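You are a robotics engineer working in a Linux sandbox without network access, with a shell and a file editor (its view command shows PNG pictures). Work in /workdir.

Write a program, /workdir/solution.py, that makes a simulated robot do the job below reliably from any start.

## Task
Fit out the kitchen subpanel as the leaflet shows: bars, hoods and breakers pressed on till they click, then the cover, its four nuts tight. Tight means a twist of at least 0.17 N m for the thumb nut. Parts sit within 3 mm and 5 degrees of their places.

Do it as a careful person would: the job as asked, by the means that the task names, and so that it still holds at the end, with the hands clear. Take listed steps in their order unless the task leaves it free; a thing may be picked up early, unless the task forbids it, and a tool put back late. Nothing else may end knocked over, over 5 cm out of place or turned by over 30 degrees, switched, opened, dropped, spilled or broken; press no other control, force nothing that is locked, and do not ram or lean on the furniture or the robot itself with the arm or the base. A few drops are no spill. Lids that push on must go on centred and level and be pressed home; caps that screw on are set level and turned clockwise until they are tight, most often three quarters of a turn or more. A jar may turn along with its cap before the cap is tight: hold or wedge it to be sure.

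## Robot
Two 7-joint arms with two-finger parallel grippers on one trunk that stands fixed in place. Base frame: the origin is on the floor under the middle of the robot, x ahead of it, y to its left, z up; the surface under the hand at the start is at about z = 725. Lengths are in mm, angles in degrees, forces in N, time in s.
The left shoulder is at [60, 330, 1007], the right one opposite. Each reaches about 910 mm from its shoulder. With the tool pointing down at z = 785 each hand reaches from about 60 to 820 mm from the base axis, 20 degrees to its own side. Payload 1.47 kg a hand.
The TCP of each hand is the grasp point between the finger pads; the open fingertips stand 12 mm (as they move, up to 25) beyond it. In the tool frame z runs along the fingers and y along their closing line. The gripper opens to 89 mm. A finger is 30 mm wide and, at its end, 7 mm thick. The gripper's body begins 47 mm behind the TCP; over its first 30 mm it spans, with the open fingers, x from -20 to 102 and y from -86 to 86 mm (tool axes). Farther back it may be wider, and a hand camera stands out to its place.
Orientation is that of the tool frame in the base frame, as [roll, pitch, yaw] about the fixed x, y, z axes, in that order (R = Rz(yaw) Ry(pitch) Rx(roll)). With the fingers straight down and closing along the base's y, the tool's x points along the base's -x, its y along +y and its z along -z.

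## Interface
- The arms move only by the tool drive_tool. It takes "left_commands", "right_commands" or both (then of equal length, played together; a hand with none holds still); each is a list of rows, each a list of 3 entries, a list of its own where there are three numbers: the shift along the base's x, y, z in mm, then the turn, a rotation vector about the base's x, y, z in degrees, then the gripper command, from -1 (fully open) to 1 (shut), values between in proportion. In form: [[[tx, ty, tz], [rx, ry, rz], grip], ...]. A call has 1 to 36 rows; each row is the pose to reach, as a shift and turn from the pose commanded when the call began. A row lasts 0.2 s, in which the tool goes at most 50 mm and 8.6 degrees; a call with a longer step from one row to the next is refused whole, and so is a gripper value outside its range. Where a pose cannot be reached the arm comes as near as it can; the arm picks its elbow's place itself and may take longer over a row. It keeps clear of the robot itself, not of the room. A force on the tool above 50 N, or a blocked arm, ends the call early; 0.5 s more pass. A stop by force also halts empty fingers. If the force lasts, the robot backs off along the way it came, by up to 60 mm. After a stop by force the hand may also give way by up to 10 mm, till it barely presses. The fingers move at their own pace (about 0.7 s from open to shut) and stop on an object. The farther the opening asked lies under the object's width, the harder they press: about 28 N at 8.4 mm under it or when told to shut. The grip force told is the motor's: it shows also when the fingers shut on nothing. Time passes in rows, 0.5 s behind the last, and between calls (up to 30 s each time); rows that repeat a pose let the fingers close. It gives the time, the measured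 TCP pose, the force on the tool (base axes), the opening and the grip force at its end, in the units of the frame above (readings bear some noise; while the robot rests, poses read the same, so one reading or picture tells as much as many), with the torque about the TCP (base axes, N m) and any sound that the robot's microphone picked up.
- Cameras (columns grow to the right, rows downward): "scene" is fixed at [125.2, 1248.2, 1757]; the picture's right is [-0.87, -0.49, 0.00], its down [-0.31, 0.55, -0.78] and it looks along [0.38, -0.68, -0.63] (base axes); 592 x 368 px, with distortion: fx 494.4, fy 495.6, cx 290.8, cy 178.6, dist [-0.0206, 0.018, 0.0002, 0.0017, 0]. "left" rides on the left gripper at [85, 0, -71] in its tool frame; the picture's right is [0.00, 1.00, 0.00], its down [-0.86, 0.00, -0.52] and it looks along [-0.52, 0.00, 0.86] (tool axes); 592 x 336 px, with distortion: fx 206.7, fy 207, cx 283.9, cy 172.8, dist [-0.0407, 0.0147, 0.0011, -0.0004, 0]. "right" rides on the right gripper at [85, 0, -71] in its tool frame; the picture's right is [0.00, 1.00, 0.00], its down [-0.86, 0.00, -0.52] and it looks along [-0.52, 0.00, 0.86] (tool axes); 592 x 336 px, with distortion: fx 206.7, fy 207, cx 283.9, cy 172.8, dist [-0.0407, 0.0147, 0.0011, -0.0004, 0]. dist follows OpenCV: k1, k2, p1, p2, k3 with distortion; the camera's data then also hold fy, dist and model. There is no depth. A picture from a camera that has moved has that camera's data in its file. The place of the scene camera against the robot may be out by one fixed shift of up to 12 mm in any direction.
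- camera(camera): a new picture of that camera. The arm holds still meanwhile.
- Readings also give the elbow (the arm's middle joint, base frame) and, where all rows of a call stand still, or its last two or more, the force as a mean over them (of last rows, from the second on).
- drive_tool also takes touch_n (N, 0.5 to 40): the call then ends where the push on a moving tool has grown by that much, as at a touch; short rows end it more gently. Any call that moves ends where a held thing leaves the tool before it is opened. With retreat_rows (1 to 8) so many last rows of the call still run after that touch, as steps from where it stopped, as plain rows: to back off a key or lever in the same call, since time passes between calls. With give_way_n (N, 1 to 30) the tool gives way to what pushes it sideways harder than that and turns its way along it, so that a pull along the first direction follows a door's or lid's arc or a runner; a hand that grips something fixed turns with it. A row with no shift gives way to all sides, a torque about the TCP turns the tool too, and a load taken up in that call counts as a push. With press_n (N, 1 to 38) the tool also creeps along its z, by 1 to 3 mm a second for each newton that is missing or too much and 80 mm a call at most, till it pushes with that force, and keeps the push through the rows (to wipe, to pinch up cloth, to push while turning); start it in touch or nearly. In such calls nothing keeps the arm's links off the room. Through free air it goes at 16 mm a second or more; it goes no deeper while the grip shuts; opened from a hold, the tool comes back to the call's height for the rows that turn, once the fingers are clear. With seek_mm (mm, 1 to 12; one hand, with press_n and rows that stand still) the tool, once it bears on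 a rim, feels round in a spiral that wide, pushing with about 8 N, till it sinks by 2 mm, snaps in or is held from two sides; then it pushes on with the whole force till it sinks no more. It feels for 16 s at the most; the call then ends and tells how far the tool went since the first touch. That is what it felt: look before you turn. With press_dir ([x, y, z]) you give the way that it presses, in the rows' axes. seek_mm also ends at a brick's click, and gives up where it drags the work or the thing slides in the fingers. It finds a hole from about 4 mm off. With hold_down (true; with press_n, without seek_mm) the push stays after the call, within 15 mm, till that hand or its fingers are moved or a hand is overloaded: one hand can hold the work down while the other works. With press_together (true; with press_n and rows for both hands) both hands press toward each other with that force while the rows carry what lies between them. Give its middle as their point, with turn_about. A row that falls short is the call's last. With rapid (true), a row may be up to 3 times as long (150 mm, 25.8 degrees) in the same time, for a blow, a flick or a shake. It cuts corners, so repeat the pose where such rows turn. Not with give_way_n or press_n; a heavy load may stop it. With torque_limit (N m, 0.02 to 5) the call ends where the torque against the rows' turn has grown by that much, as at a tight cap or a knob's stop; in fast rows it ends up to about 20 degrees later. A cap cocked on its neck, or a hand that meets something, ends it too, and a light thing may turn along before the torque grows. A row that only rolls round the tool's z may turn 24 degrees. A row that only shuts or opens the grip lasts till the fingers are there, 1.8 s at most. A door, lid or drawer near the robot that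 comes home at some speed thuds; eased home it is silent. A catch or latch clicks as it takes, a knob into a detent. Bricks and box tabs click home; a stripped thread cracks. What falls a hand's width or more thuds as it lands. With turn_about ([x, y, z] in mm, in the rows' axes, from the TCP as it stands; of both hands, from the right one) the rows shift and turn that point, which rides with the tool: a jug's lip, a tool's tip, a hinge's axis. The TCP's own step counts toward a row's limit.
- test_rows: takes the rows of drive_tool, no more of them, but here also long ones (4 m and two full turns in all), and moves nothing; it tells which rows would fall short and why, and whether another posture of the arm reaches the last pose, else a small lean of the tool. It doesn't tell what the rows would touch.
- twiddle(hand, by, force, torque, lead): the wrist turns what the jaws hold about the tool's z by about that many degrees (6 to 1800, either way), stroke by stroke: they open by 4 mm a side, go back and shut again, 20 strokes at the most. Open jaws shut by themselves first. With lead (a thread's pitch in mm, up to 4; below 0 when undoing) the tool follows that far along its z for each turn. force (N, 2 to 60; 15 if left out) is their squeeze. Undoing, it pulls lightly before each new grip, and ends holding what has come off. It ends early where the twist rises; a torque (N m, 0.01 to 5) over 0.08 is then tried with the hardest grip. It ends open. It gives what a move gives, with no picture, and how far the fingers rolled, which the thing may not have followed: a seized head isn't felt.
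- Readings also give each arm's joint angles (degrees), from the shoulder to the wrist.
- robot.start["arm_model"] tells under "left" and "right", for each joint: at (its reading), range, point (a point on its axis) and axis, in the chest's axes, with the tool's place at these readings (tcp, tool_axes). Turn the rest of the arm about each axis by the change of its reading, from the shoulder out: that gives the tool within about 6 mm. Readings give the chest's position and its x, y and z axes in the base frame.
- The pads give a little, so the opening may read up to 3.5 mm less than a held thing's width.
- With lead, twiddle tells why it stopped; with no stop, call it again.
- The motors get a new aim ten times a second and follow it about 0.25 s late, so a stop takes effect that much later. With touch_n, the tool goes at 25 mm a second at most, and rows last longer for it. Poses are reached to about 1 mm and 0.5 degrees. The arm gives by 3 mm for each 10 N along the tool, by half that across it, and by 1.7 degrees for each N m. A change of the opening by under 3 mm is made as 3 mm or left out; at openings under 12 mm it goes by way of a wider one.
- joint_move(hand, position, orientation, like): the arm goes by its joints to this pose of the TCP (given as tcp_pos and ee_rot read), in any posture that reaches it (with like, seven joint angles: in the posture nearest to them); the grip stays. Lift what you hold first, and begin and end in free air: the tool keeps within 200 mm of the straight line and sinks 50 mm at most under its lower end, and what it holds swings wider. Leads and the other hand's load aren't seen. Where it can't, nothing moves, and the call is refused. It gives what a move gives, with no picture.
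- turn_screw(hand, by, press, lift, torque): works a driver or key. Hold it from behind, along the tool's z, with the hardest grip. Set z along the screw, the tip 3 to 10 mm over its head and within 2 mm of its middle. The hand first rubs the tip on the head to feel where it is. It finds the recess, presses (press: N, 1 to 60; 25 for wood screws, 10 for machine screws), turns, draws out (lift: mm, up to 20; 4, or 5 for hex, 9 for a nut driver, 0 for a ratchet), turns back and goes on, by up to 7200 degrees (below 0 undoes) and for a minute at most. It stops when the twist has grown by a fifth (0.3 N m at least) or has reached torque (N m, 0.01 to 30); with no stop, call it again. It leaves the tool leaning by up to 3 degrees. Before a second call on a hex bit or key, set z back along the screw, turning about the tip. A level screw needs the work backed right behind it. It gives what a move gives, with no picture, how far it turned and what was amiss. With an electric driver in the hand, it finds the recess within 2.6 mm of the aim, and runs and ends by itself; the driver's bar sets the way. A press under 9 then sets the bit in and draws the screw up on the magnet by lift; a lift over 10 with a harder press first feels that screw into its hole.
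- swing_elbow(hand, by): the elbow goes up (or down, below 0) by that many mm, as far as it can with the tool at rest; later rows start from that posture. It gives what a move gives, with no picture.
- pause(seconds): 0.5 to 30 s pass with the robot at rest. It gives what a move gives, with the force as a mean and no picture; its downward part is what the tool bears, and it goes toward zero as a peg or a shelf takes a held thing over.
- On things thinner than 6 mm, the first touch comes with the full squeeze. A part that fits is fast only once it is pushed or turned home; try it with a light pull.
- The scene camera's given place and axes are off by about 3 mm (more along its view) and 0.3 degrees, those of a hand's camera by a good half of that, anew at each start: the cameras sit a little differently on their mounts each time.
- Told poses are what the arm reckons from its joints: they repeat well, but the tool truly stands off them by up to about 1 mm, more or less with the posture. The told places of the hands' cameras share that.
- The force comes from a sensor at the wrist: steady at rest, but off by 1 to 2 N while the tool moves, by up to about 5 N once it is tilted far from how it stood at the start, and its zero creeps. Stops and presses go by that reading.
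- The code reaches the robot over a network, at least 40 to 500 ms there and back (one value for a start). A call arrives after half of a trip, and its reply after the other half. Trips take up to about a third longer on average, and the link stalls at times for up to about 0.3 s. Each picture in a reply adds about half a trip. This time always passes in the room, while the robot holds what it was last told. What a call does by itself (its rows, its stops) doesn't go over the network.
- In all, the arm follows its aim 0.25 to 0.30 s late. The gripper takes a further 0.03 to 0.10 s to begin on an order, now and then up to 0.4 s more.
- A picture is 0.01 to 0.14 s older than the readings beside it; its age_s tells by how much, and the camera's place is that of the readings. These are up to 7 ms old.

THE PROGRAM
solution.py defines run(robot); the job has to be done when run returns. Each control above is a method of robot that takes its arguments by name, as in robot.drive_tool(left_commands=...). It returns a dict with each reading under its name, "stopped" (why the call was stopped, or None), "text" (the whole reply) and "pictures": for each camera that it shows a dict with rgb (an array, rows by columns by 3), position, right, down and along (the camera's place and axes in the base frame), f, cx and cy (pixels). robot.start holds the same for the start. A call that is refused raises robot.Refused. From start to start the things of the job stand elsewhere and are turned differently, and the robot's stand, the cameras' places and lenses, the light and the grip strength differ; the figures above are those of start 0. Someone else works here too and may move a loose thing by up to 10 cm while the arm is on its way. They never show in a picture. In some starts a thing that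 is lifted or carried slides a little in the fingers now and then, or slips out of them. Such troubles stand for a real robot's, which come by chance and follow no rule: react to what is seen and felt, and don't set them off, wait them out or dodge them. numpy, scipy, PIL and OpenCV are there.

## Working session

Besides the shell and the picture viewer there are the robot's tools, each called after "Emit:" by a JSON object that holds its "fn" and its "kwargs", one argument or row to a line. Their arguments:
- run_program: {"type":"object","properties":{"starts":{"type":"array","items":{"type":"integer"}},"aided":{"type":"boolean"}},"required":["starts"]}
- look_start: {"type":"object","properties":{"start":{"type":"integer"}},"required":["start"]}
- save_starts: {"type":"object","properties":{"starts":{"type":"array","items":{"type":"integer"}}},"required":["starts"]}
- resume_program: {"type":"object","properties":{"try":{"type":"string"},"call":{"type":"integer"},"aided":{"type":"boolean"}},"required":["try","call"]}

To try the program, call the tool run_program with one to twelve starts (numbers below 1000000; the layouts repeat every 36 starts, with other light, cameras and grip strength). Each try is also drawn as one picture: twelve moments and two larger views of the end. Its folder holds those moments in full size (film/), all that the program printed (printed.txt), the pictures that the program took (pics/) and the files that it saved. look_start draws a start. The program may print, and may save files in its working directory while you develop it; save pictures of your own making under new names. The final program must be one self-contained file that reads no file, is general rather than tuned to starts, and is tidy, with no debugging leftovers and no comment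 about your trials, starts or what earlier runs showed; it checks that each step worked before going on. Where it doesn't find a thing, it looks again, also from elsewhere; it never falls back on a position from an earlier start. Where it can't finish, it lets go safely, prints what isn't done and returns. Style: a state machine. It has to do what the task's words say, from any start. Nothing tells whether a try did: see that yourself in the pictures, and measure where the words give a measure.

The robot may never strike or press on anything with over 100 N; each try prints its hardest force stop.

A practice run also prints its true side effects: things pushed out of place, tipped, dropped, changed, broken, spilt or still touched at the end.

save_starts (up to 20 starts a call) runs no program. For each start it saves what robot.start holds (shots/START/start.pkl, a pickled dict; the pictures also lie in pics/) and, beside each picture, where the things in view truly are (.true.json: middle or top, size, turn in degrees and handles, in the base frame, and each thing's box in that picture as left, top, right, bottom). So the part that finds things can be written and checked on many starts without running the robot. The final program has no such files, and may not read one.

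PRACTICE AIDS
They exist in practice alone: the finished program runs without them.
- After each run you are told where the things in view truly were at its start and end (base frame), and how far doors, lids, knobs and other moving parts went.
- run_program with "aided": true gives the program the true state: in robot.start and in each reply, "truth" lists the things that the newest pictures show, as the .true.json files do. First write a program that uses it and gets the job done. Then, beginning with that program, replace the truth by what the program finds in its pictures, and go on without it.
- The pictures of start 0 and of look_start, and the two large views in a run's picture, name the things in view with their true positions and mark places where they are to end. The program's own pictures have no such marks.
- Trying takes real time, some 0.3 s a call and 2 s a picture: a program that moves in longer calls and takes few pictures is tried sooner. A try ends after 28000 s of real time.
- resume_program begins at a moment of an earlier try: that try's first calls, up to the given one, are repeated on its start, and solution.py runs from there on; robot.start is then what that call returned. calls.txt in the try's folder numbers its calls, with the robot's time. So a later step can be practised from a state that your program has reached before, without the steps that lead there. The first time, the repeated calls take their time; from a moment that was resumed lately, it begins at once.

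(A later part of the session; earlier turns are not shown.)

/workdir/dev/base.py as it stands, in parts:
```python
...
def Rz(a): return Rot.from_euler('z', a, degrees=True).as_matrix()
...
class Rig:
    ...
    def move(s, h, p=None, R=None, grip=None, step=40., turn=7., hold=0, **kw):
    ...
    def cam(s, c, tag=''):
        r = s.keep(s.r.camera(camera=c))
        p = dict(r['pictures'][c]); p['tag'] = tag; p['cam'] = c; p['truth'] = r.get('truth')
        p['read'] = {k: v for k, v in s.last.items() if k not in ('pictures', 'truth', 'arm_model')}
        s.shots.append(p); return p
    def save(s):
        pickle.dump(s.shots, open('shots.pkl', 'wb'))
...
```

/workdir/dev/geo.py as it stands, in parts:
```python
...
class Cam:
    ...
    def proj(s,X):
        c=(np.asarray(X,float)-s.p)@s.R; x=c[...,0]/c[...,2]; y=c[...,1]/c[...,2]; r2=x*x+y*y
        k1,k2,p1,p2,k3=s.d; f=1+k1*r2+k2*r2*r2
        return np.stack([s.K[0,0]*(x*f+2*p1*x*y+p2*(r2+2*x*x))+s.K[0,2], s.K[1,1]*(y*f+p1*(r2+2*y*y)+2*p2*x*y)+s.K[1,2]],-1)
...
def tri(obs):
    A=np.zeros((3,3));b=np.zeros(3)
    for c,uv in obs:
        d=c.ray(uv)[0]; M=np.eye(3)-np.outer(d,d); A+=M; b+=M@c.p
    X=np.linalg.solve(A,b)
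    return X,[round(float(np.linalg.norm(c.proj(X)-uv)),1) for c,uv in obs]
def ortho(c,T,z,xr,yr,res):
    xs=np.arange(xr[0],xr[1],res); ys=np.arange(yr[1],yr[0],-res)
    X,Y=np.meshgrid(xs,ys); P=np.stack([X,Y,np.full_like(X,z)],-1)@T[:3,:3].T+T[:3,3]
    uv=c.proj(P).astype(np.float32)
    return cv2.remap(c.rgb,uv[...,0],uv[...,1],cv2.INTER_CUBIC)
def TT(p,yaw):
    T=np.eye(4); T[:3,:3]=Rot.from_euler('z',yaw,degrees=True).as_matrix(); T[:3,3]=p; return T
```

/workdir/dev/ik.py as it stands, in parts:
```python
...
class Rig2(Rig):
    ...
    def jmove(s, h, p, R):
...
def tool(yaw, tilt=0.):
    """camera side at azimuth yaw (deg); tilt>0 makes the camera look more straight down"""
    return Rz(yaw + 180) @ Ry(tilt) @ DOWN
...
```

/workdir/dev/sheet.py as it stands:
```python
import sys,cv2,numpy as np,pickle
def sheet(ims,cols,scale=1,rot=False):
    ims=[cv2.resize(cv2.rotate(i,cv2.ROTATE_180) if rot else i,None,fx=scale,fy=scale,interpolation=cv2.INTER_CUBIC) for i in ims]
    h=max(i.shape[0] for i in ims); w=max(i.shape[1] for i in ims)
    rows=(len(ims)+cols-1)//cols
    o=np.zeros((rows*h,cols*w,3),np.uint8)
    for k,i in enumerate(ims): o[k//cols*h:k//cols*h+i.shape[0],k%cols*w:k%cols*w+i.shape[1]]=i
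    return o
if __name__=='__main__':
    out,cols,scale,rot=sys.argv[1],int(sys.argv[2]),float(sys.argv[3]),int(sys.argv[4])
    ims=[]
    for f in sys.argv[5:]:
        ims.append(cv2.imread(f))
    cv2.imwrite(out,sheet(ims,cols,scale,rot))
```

```bash
cd /workdir; cat > /tmp/a2.py <<'EOF'
import sys; sys.path.insert(0,'dev')
from geo import *
from scipy.optimize import least_squares
import copy,re
S=pickle.load(open('runs/005_start32/shots.pkl','rb')); C=[Cam(p) for p in S]
T=TT([655,310,725],-90)
L=[]
def t(name,*pts):
    L.append((name,[(int(y//370)*3+int(x//651),np.array([(x%651+.5)/1.1-.5,(y%370+.5)/1.1-.5])) for x,y in pts]))
exec(''.join(l for l in open('/tmp/a.py') if l.startswith("t('")))
def cams(x):
    out=[]
    for c in C:
        d=copy.copy(c); d.p=c.p+c.R@x[:3]; d.R=c.R@Rot.from_rotvec(x[3:6],degrees=True).as_matrix(); out.append(d)
    return out
def res(x):
    D=cams(x); r=[]
    for n,o in L:
        X,e=tri([(D[k],uv) for k,uv in o])
        for k,uv in o: r+=list(D[k].proj(X)-uv)
    return np.r_[r,x[:3]/3,x[3:]/.5]
s=least_squares(res,np.zeros(6),loss='soft_l1',diff_step=None); print(s.x,np.std(s.fun))
D=cams(s.x)
for n,o in L:
    X,e=tri([(D[k],uv) for k,uv in o]); print(n,(X-T[:3,3])@T[:3,:3],e)
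p=S[0]; r=p['read']; R=Rot.from_euler('xyz',r['left_ee_rot'],degrees=True).as_matrix()
print((C[0].p-r['left_tcp_pos'])@R, R.T@C[0].R)
EOF
python3 /tmp/a2.py
```

```text
[ 0.31 -1.33 -1.23  0.17 -0.09 -0.22] 0.6079881106831672
pin1 [-89.29  52.59  43.1 ] [0.2, 2.6, 0.8, 0.6, 0.9]
pin2 [-19.2   52.68  42.06] [0.7, 0.6, 0.1, 0.4, 0.2]
pin3 [43.93 52.91 41.21] [0.2, 0.2, 0.1, 0.3, 0.1]
pin4 [88.19 52.57 42.35] [0.2, 0.6, 0.9, 0.3, 0.4]
lugA [-115.52  -10.78   50.59] [0.1, 1.9, 0.4, 0.5, 0.9]
lugB [-115.61  -58.88   50.41] [0.5, 1.5, 0.8, 1.1, 0.4]
d1 [-64.56 -47.16  17.84] [0.7, 0.9, 0.3, 0.8, 0.3]
d8 [114.28 -48.57  15.17] [0.2, 0.6, 0.3, 0.4, 0.1]
stud-- [-142.19  -87.97   77.91] [0.1, 0.1]
stud-+ [-142.18   86.88   78.12] [1.0, 0.8]
stud++ [143.8   87.78  77.48] [0.8, 0.6]
rail1 l [-76.     6.96  26.75] [0.4, 0.2, 0.4, 0.6]
rail1 r [125.76   6.92  26.21] [0.9, 0.7, 1.5]
rail0 l [-76.49 -76.81  25.79] [0.7, 0.7, 0.9, 1.6]
rail0 r [127.39 -79.81  22.83] [0.4, 0.6, 0.5]
corner-+ [-157.91  103.     65.12] [0.4, 0.3]
corner-- [-158.36 -102.55   65.55] [0.2, 0.1]
corner++ [160.16 103.68  65.29] [1.3, 1.0]
post1 -+ [-102.58   62.47   32.42] [2.4, 1.2, 1.5]
post1 ++ [-3.07 62.37 29.  ] [1.0, 1.9, 1.6]
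post2 ++ [102.46  61.8   33.07] [0.6, 0.3, 0.5]
post2 -+ [30.84 61.79 31.49] [1.4, 0.9]
[ 85.27  -0.81 -70.86] [[-0.   -0.86 -0.52]
 [ 1.    0.   -0.  ]
 [ 0.   -0.52  0.86]]
```

```bash
cd /workdir; cat > dev/e3.py <<'EOF'
def run(robot):
    g = Rig2(robot)
    T = robot.start['truth']
    g.jmove('right', [300, -500, 1000], tool(90))
    def near(name, xy):
        return min([t for t in T if name in t['name']], key=lambda t: np.hypot(*(np.array(t['centre'][:2]) - xy)))
    for name, xy, z, yaws in [('single', (459, 82), 812, (0, 60, 120, 180, -120, -60)), ('ground fault', (667, 72), 818, (0, -60, -120, 160, 90)), ('single', (549, -3), 808, (0, -60, -120, 160, 90)),
                              ('neutral', (460, 233), 775, (90, 150, -90, -150)), ('ground bar', (479, 459), 775, (90, 150, -90, -150)), ('thumb', (450, 322), 770, (90, -90)), ('cover', (616, 672), 800, (0, 90, -90, 170))]:
        t = near(name, xy); c = np.array(t['centre'])
        for yaw in yaws:
            u = Rz(yaw)[:, 0]
            p = np.array([c[0], c[1], z]) - u * (10 if 'cover' not in name else 40)
            R = tool(yaw)
            if g.jmove('left', p + [0, 0, 70], R) is None: continue
            g.move('left', p + [0, 0, 70 * ('cover' in name)], R); g.cam('left', name); g.move('left', p + [0, 0, 70], R)
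    g.save()
    print('\n' * 1500)
EOF
cat dev/base.py dev/ik.py dev/e3.py > solution.py
```

```text
(no output)
```

Emit:
{"fn": "run_program", "kwargs": {
  "starts": [32],
  "aided": true
}}

```text
start 32: the program ran to its end; ended at 166 s after 121 calls; force stops 0; side effects: none; picture: runs/006_start32/film.png
truly, at the start (base frame, mm): subpanel enclosure middle [655.0, 310.0, 764.0], turned -90.0 degrees; panel cover middle [616.0, 672.0, 739.0], turned -151.0 degrees; neutral bar middle [460.0, 233.0, 734.0], turned 1.0 degrees; ground bar middle [479.0, 459.0, 734.0], turned -3.0 degrees; lug hood middle [493.0, 414.0, 734.0], turned -98.0 degrees; lug hood middle [422.0, 183.0, 734.0], turned -29.0 degrees; double breaker middle [706.0, -144.0, 750.0], turned 163.0 degrees; ground fault breaker middle [484.0, -150.0, 737.0], turned 167.0 degrees; single breaker middle [777.0, 41.0, 737.0], turned -125.0 degrees; single breaker middle [459.0, 82.0, 758.0], turned 178.0 degrees; ground fault breaker middle [667.0, 72.0, 737.0], turned -87.0 degrees; single breaker middle [549.0, -3.0, 737.0], turned -107.0 degrees; single breaker middle [441.0, -27.0, 737.0], turned -29.0 degrees; thumb nut middle [503.0, 327.0, 733.0], turned 30.0 degrees; thumb nut middle [416.0, 407.0, 733.0], turned -75.0 degrees; thumb nut middle [450.0, 322.0, 733.0], turned -40.0 degrees
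truly, at the end (base frame, mm): subpanel enclosure middle [655.0, 310.0, 764.0], turned -90.0 degrees; panel cover middle [616.0, 672.0, 739.0], turned -151.0 degrees; neutral bar middle [460.0, 233.0, 734.0], turned 1.0 degrees; ground bar middle [479.0, 459.0, 734.0], turned -3.0 degrees; lug hood middle [493.0, 414.0, 734.0], turned -98.0 degrees; lug hood middle [422.0, 183.0, 734.0], turned -29.0 degrees; double breaker middle [706.0, -144.0, 750.0], turned 163.0 degrees; ground fault breaker middle [484.0, -150.0, 737.0], turned 167.0 degrees; single breaker middle [777.0, 41.0, 737.0], turned -125.0 degrees; single breaker middle [459.0, 82.0, 758.0], turned 178.0 degrees; ground fault breaker middle [667.0, 72.0, 737.0], turned -87.0 degrees; single breaker middle [549.0, -3.0, 737.0], turned -107.0 degrees; single breaker middle [441.0, -27.0, 737.0], turned -29.0 degrees; thumb nut middle [503.0, 327.0, 733.0], turned 30.0 degrees; thumb nut middle [416.0, 407.0, 733.0], turned -75.0 degrees; thumb nut middle [450.0, 322.0, 733.0], turned -40.0 degrees
 ] 0.6 None F [0.0, 0.4, -0.6] open 88.8 [] q [121.6, -45.5, -135.9, 79.4, -32.9, 68.2, 79.4]
jmove left [616. 712. 870.] err [ 0.   0.4 -0.1] 0.2 None asked [ 125.  -53. -143.   62.  -30.   73. -111.] got [122.5, -54.9, -137.3, 61.8, -34.8, 75.0, -109.3] 156.2
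move left [616. 712. 870.] err [-0.1 -0.5  0.5] 0.3 None F [-0.2, 0.6, -0.4] open 88.8 [] q [122.4, -54.4, -137.4, 62.7, -35.1, 74.5, -108.8]
move left [616. 712. 870.] err [-0.2 -0.4 -1. ] 0.2 None F [0.0, 0.7, -0.5] open 88.8 [] q [122.5, -54.8, -137.2, 62.1, -34.8, 74.9, -109.1]
jmove left [655.4 665.1 870. ] err [-0.1  0.5 -0.2] 0.2 None asked [ 132.  -55. -145.   58.  -29.   75.  153.] got [131.5, -55.4, -142.8, 57.9, -30.9, 75.2, 153.6] 164.1
move left [655.4 665.1 870. ] err [-0.4 -0.6 -0.1] 0.2 None F [0.1, 0.5, -0.6] open 88.8 [] q [131.4, -55.3, -142.7, 58.2, -30.9, 75.1, 153.7]
move left [655.4 665.1 870. ] err [0.5 0.1 0.1] 0.6 None F [-0.4, 0.4, -0.8] open 88.8 [] q [132.1, -55.6, -143.1, 57.2, -31.3, 75.8, 153.8]
```

```bash
cd /workdir; grep -n -v '^move\|^jmove\|^$' runs/006_start32/printed.txt | head; cat > /tmp/a3.py <<'EOF'
import sys; sys.path.insert(0,'dev')
from geo import *
from sheet import sheet
S=pickle.load(open('runs/006_start32/shots.pkl','rb')); C=[Cam(p) for p in S]
print([(k,p['tag']) for k,p in enumerate(S)])
ims=[]
for k,p in enumerate(S):
    if p['tag']=='cover': continue
    i=p['rgb'][40:200,204:364,::-1]; i=cv2.resize((255*(i/255.)**.7).astype(np.uint8),None,fx=2.4,fy=2.4,interpolation=cv2.INTER_CUBIC)
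    cv2.putText(i,str(k),(5,20),0,.6,(0,255,0),2); ims.append(i)
cv2.imwrite('v/a.png',sheet(ims[:25],5))
EOF
python3 /tmp/a3.py
```

```text
[(0, 'single'), (1, 'single'), (2, 'single'), (3, 'single'), (4, 'single'), (5, 'single'), (6, 'ground fault'), (7, 'ground fault'), (8, 'ground fault'), (9, 'ground fault'), (10, 'ground fault'), (11, 'single'), (12, 'single'), (13, 'single'), (14, 'single'), (15, 'single'), (16, 'neutral'), (17, 'neutral'), (18, 'neutral'), (19, 'neutral'), (20, 'ground bar'), (21, 'ground bar'), (22, 'ground bar'), (23, 'ground bar'), (24, 'thumb'), (25, 'thumb'), (26, 'cover'), (27, 'cover'), (28, 'cover'), (29, 'cover')]
```

View /workdir/v/a.png

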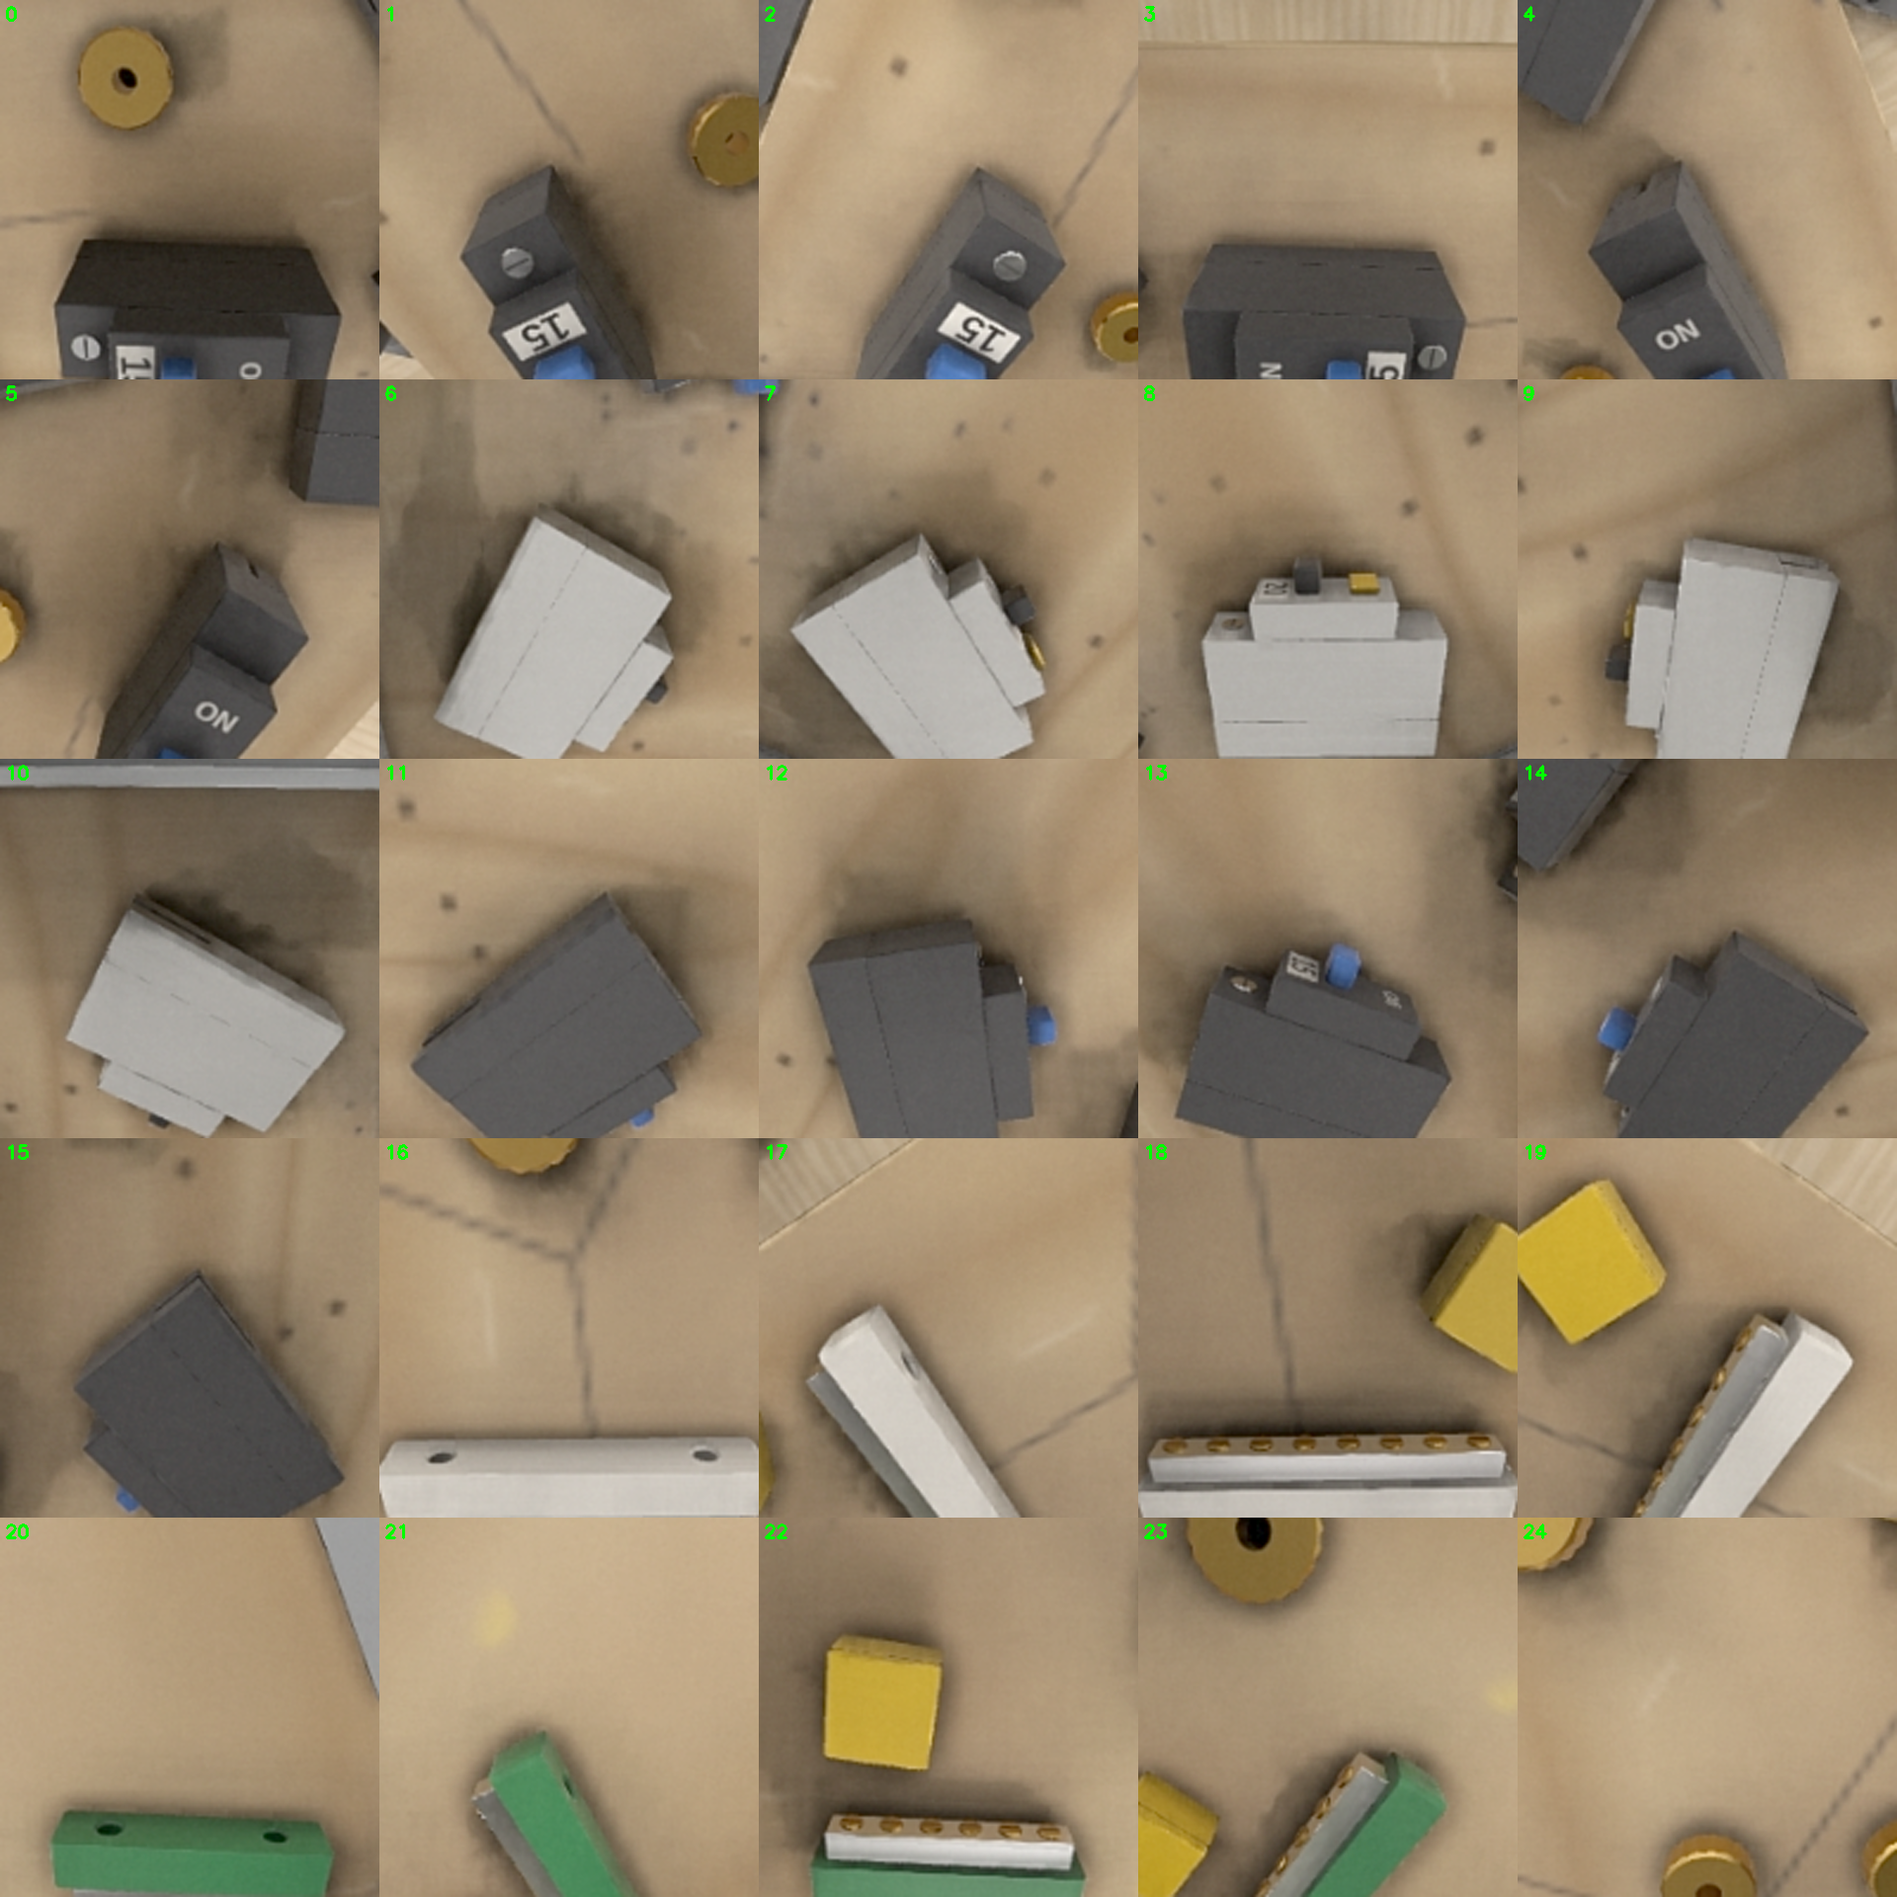

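```bash
cd /workdir; cat > dev/fitdims.py <<'EOF'
import sys; sys.path.insert(0,'/workdir/dev')
from geo import *
import copy, itertools
from scipy.optimize import least_squares
# solids: ('b',x0,x1,y0,y1,z0,z1,flag) or ('c',x,y,r,z0,z1,flag); flag: 'all','top','none'
def bounds(s):
    if s[0]=='b': return np.array(s[1:7:2],float),np.array(s[2:7:2],float)
    return np.array([s[1]-s[3],s[2]-s[3],s[4]],float),np.array([s[1]+s[3],s[2]+s[3],s[5]],float)
def inside(S,P):
    o=np.zeros(len(P),bool)
    for s in S:
        lo,hi=bounds(s); i=((P>lo)&(P<hi)).all(1)
        if s[0]=='c': i&=np.hypot(P[:,0]-s[1],P[:,1]-s[2])<s[3]
        o|=i
    return o
def samples(S,step):
    I=[];U=[];D=[]
    for k,s in enumerate(S):
        if s[-1]=='none': continue
        lo,hi=bounds(s); L=hi-lo
        if s[0]=='b':
            for ax in range(3):
                a,b=[j for j in range(3) if j!=ax]; n=int(L[ax]/step)
                if n<1: continue
                for ua,ub in itertools.product((0,1),(0,1)):
                    u=np.zeros((n,3)); u[:,ax]=(np.arange(n)+1)/(n+1); u[:,a]=ua; u[:,b]=ub
                    if s[-1]=='top' and (ax==2 or u[0,2]==0): continue
                    if s[-1]=='up' and (ax!=2 and u[0,2]==0): continue
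                    P=lo+u*L; occ=0
                    for da,db in itertools.product((-.3,.3),(-.3,.3)):
                        e=np.zeros(3); e[a]=da; e[b]=db; occ=occ+inside(S,P+e)
                    ok=(occ==1)|(occ==3)|(s[-1]=='top')&(occ<4)&(L[2]<1)
                    U.append(u[ok]); I+= [k]*ok.sum(); D.append(np.tile(np.eye(3)[ax],(ok.sum(),1)))
        else:
            n=max(10,int(2*np.pi*s[3]/step)); t=np.arange(n)*2*np.pi/n
            for z in ((1,) if s[-1] in('top','up') else (0,1)):
                U.append(np.c_[.5+.5*np.cos(t),.5+.5*np.sin(t),np.full(n,z)]); I+=[k]*n; D.append(np.c_[-np.sin(t),np.cos(t),0*t])
    return np.array(I),np.concatenate(U),np.concatenate(D)
def points(S,I,U):
    B=np.array([bounds(s) for s in S]); return B[I,0]+U*(B[I,1]-B[I,0])
def hidden(S,eye,P):
    d=eye-P; o=np.zeros(len(P),bool); L=np.linalg.norm(d,axis=1)
    for s in S:
        lo,hi=bounds(s)
        if s[0]=='c': m=np.array([.2,.2,0])*s[3]; lo=lo+m; hi=hi-m
        if (hi-lo).min()<.5: continue
        t0=(lo+.15-P)/d; t1=(hi-.15-P)/d
        a=np.minimum(t0,t1).max(1); b=np.maximum(t0,t1).min(1)
        o|=(b>a)&(b>0)&(a<1)
    return o
def fingers(op):
    tip=np.sqrt(55**2-(op/2-9)**2)-30; S=[]
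    for sg in (1,-1):
        for (xa,ya,yb,za,zb) in [(17,-1.5,12,tip-42,tip+2),(19,-3,26,tip-75,tip-36)]:
            y=sorted([sg*(op/2+ya),sg*(op/2+yb)]); S.append(('b',-xa,xa,y[0],y[1],za,zb,'none'))
    S.append(('b',-30,30,-90,90,-120,-42,'none'))
    return S
def toolT(p):
    r=p['read']; h=p['cam']; T=np.eye(4); T[:3,:3]=Rot.from_euler('xyz',r[h+'_ee_rot'],degrees=True).as_matrix(); T[:3,3]=r[h+'_tcp_pos']; return T,r[h+'_opening']
def app(T,P): return P@T[:3,:3].T+T[:3,3]
def inv(T): return np.linalg.inv(T)
def measure(img,uv,n,rad):
    o=np.arange(-rad-1,rad+1.01,.5); t=np.c_[-n[:,1],n[:,0]]
    pr=0
    for a in (-1,0,1):
        q=(uv[:,None]+o[None,:,None]*n[:,None]+a*t[:,None]).astype(np.float32)
        pr=pr+cv2.remap(img,q[...,0],q[...,1],cv2.INTER_CUBIC,borderMode=cv2.BORDER_REPLICATE)/3
    g=np.linalg.norm(pr[:,2:]-pr[:,:-2],axis=2); o=o[1:-1]
    pk=(g[:,1:-1]>=g[:,:-2])&(g[:,1:-1]>g[:,2:])
    sc=np.where(pk,np.sqrt(g[:,1:-1])*np.exp(-.5*(o[1:-1]/(rad*.6))**2),0); j=sc.argmax(1)+1; i=np.arange(len(j))
    a,b,c=g[i,j-1],g[i,j],g[i,j+1]
    return o[j]+.25*(a-c)/np.minimum(a-2*b+c,-1e-6),np.where(sc.max(1)>0,b,0)
def corr(c,x,dp=0):
    d=copy.copy(c); d.p=c.p+c.R@x[:3]+dp; d.R=c.R@Rot.from_rotvec(x[3:6],degrees=True).as_matrix(); return d
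def dT(T,x):
    o=T.copy(); o[:3,:3]=Rot.from_rotvec(x[3:],degrees=True).as_matrix()@T[:3,:3]; o[:3,3]+=x[:3]; return o
def run(objs,dims,free,shots,he,rads=(4,3,2,2,1.5),step=2.5,he_free=True,view_sd=.4,out=None):
    """objs: list of (model fn, T, prior sd (6), view indices)"""
    C=[Cam(p) for p in shots]; img=[cv2.GaussianBlur(c.rgb.astype(np.float32),(0,0),.6) for c in C]
    nd=len(free); no=len(objs); V=sorted({v for o in objs for v in o[3]})
    x=np.r_[[dims[k] for k in free],he,np.zeros(6*no+3*len(V))]; x0=x.copy()
    sd=np.r_[np.full(nd,3.),[2,2,2,.3,.3,.3] if he_free else [.01]*6,np.concatenate([o[2] for o in objs]),np.full(3*len(V),view_sd)]
    def state(x):
        d={**dims,**dict(zip(free,x[:nd]))}
        Ts=[dT(o[1],x[nd+6+6*k:nd+12+6*k]) for k,o in enumerate(objs)]
        cs={v:corr(C[v],x[nd:nd+6],x[nd+6+6*no+3*j:][:3]) for j,v in enumerate(V)}
        return d,Ts,cs
    for rad in rads:
        d,Ts,cs=state(x); M=[]; sm=[]
        for k,o in enumerate(objs):
            S=o[0](d); I,U,D=samples(S,step); sm.append((I,U)); P=points(S,I,U); W=app(Ts[k],P); Dw=D@Ts[k][:3,:3].T
            for v in o[3]:
                c=cs[v]; Tt,op=toolT(shots[v])
                ok=~hidden(S,app(inv(Ts[k]),c.p),P)&~hidden(fingers(op),app(inv(Tt),c.p),app(inv(Tt),W))
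                z=(W-c.p)@c.R; ok&=(z[:,2]>.45*np.linalg.norm(z,axis=1))&(W[:,2]>727)
                uv=c.proj(W); ok&=(uv>4).all(1)&(uv<[587,331]).all(1)
                t=c.proj(W+Dw*.5)-uv; ln=np.linalg.norm(t,axis=1); ok&=ln>.15
                idx=np.where(ok)[0]
                if not len(idx): continue
                n=np.c_[t[idx,1],-t[idx,0]]/ln[idx,None]
                off,g=measure(img[v],uv[idx],n,rad); w=np.clip((g-4)/20,0,1); u=w>0
                M.append((k,v,idx[u],(uv[idx]+n*off[:,None])[u],n[u],np.sqrt(w[u]),uv[idx]))
        def res(x):
            d,Ts,cs=state(x); W=[app(Ts[k],points(o[0](d),*sm[k])) for k,o in enumerate(objs)]
            return np.concatenate([((cs[v].proj(W[k][idx])-q)*n).sum(1)*w for k,v,idx,q,n,w,_ in M])
        for it in range(3):
            r=res(x); J=np.stack([(res(x+e*1e-2)-r)/1e-2 for e in np.eye(len(x))],1)
            w=1/(1+(r/(rad*.25))**2)/(1.5**2)
            H=J.T@(J*w[:,None])+np.diag(1/sd**2); x=x-np.linalg.solve(H,J.T@(w*r)+(x-x0)/sd**2)
        r=res(x)
    err=np.sqrt(np.diag(np.linalg.inv(H)))
    print('n',len(r),'mad',np.median(np.abs(r)).round(3),'he',x[nd:nd+6])
    print(', '.join(f'{k}={x[j]:.2f}'+('?' if err[j]>.3 else '') for j,k in enumerate(free)))
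    for k in range(no): print(' obj',k,x[nd+6+6*k:nd+12+6*k])
    print(' view sd',x[nd+6+6*no:].reshape(-1,3).std(0))
    d,Ts,cs=state(x); ov={}
    for k,v,idx,q,n,w,uv in M:
        im=ov.setdefault(v,cv2.resize((255*(C[v].rgb[...,::-1]/255.)**.7).astype(np.uint8),None,fx=3,fy=3,interpolation=cv2.INTER_CUBIC))
        for p in uv: cv2.circle(im,tuple(np.round((p*3+1)*16).astype(int)),12,(0,255,0),-1,cv2.LINE_AA,4)
    return d,Ts,x[nd:nd+6],ov
EOF
cat > /tmp/a4.py <<'EOF'
import sys; sys.path.insert(0,'dev')
from fitdims import *
from sheet import sheet
S=pickle.load(open('runs/005_start32/shots.pkl','rb'))[:16]
dims=dict(X=159,Y=104,H=65.5,tw=2.5,tx=129,ty=74,tz=65,sx=143,sy=88,sr=3,sz=78,lx=-115.5,lya=-10.8,lyb=-58.9,lw=8,lz=50.5,lz0=38,pw=11,rx0=-76,rx1=126,rya=7,ryb=-77,rw=2.2,rz=26,pan=16,by=-11,bw=9,bz=18,bx1=126,
 p1=-89,p2=-19,p3=44,p4=88,py=52.6,pr=2.7,pz=42,q0=-103,q1=-3,q2=30,q3=102,qw=9,qz=32,s1=-63.5,sp=25.4,st=1,sw=7,stz=32,sty=-11)
def model(d):
    g=type('D',(),d); o=[]
    o+=[('b',-g.X,g.X,-g.Y,g.Y,0,3,'none'),('b',-g.X,g.X,g.Y-g.tw,g.Y,0,g.H,'up'),('b',-g.X,g.X,-g.Y,-g.Y+g.tw,0,g.H,'up'),('b',-g.X,-g.X+g.tw,-g.Y,g.Y,0,g.H,'up'),('b',g.X-g.tw,g.X,-g.Y,g.Y,0,g.H,'up')]
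    for a in (1,-1):
        for b in (1,-1):
            o+=[('b',*sorted([a*g.tx,a*(g.X-1)]),*sorted([b*g.ty,b*(g.Y-1)]),g.tz-3,g.tz,'top'),('c',a*g.sx,b*g.sy,g.sr,g.tz,g.sz,'top')]
    for y in (g.lya,g.lyb):
        o+=[('b',g.lx-g.lw,g.lx+g.lw,y-g.lw,y+g.lw,g.lz0,g.lz,'all'),('b',g.lx-g.pw,g.lx+g.pw,y-g.pw,y+g.pw,g.pan,g.lz0,'none')]
    for y in (g.rya,g.ryb): o+=[('b',g.rx0,g.rx1,y-g.rw,y+g.rw,g.pan,g.rz,'top')]
    o+=[('b',-104,g.bx1,g.by-g.bw,g.by+g.bw,g.pan,g.bz,'top')]
    for x in (g.p1,g.p2,g.p3,g.p4): o+=[('c',x,g.py,g.pr,g.qz,g.pz,'top')]
    for a,b in ((g.q0,g.q1),(g.q2,g.q3)): o+=[('b',a,b,g.py-g.qw,g.py+g.qw,3,g.qz,'top')]
    for k in range(8): o+=[('b',g.s1+k*g.sp-g.st,g.s1+k*g.sp+g.st,g.sty-g.sw,g.sty+g.sw,g.bz,g.stz,'up')]
    return o
free=[k for k in dims if k not in('pan','pw')]
d,Ts,he,ov=run([(model,TT([655,310,725],-90),[2,2,.01,.01,.01,.5],range(16))],dims,free,S,np.array([0.31,-1.33,-1.23,0.17,-0.09,-0.22]),rads=(3,3,2,2,1.5,1.5))
pickle.dump((d,Ts,he),open('/tmp/encl.pkl','wb'))
cv2.imwrite('v/a.png',sheet([ov[0],ov[7]],1))
EOF
time python3 /tmp/a4.py
```

```text
n 18735 mad 0.154 he [ 0.05 -1.83 -1.32  0.02  0.07 -0.13]
X=159.64, Y=104.69, H=64.50?, tw=2.72, tx=130.79, ty=74.52, tz=64.77?, sx=142.71, sy=87.88, sr=1.94, sz=78.92?, lx=-115.73, lya=-11.05, lyb=-58.99, lw=7.81, lz=50.92?, lz0=37.77?, rx0=-77.90?, rx1=125.28?, rya=7.70, ryb=-77.66, rw=2.41, rz=26.18?, by=-12.98, bw=10.11, bz=17.26?, bx1=129.96?, p1=-89.77, p2=-19.78, p3=43.26, p4=87.11, py=53.02, pr=2.95, pz=42.97?, q0=-104.50?, q1=-5.03, q2=29.42, q3=100.95, qw=8.82, qz=34.73?, s1=-64.59, sp=25.44, st=0.10, sw=7.93, stz=30.91?, sty=-12.41
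 obj 0 [-0.52 -0.65  0.    0.   -0.   -0.11]
 view sd [0.26 0.49 0.22]
real	0m7.043s
user	0m8.571s
sys	0m0.274s
```

View /workdir/v/a.png

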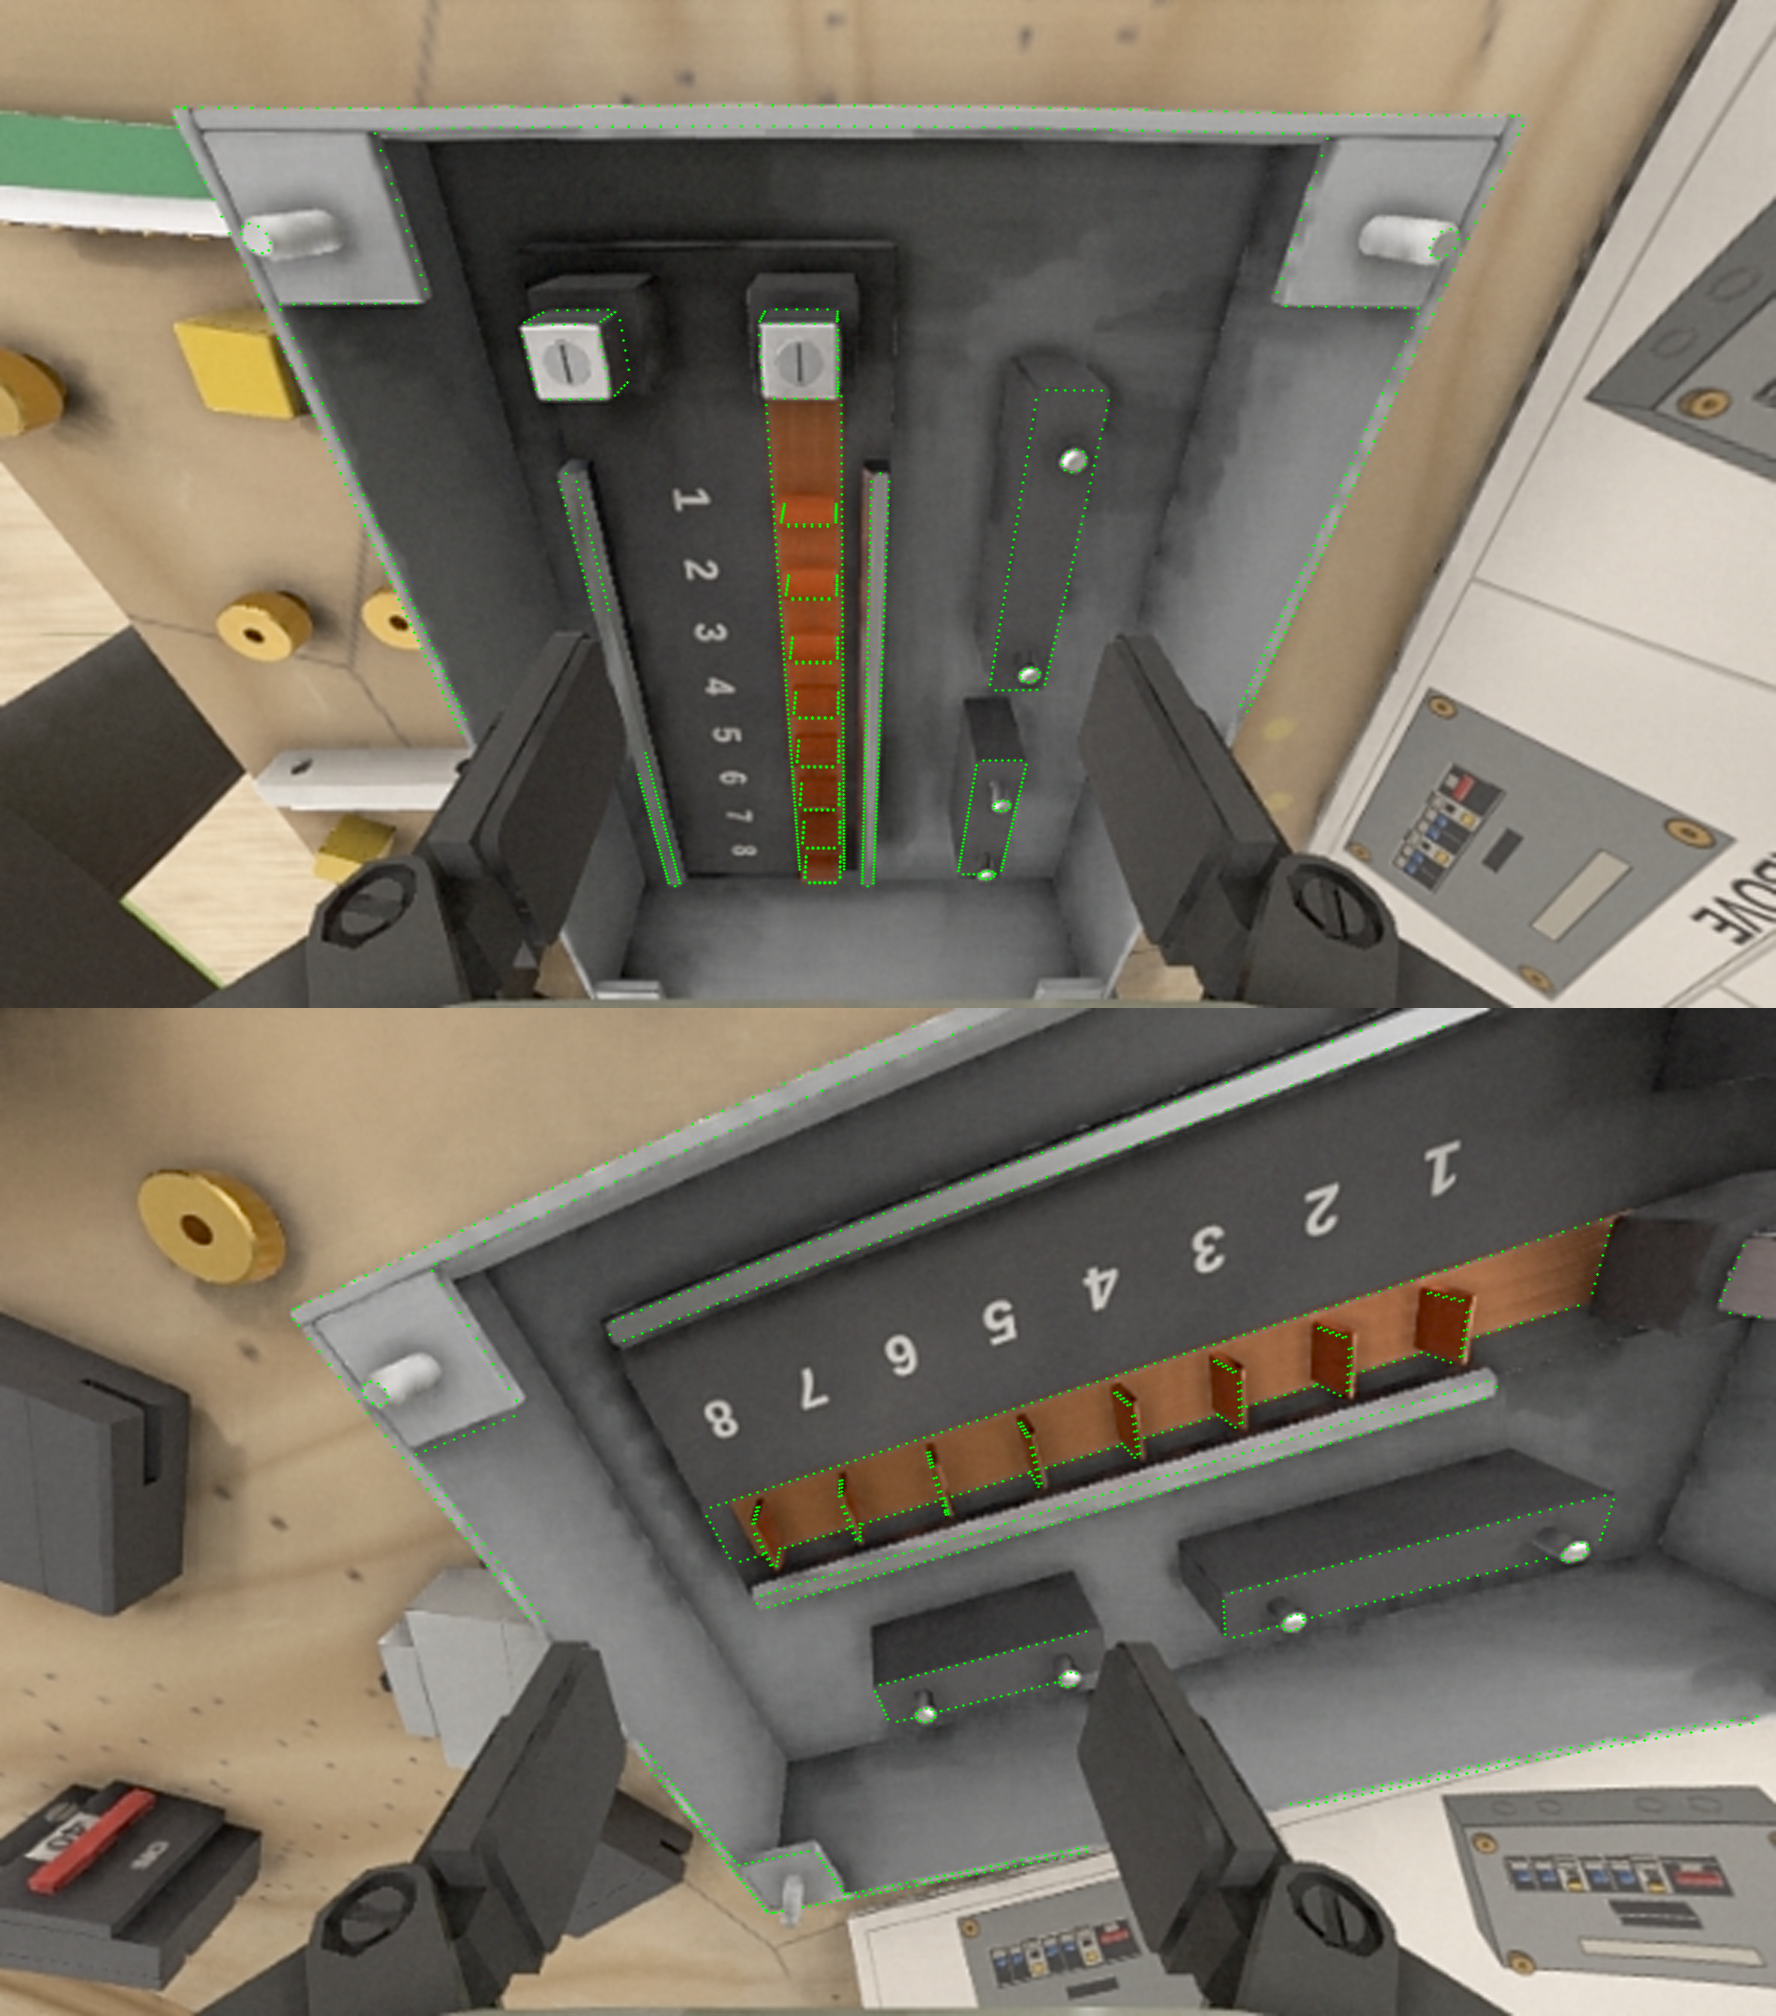

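```bash
cd /workdir; cat > /tmp/a5.py <<'EOF'
import sys; sys.path.insert(0,'dev')
from fitdims import *
from sheet import sheet
S=pickle.load(open('runs/006_start32/shots.pkl','rb'))
he=np.array([0.05,-1.83,-1.32,0.02,0.07,-0.13])
C=[corr(Cam(p),he) for p in S]
ims=[]
def o(k,c,z,r,res,yaw=0):
    im=ortho(C[k],TT(c,yaw),z,(-r,r),(-r,r),res)[...,::-1]; im=(255*(im/255.)**.7).astype(np.uint8).copy()
    for m in range(-int(r)//10*10,int(r)+1,10):
        u=int(round((m+r)/res)); 
        cv2.line(im,(u,0),(u,12 if m else 1000),(0,255,0),1); cv2.line(im,(0,u),(12 if m else 1000,u),(0,255,0),1)
    ims.append(im)
o(0,[459,82,725],60,50,.2,178); o(3,[459,82,725],60,50,.2,178)
o(8,[667,72,725],25,50,.2); o(13,[549,-3,725],25,50,.2)
o(16,[460,233,725],18,55,.22); o(22,[479,459,725],18,50,.2)
o(24,[450,322,725],16,25,.1); o(27,[616,672,725],2,180,.72,-151)
cv2.imwrite('v/a.png',sheet(ims,4))
EOF
python3 /tmp/a5.py
```

```text
(no output)
```

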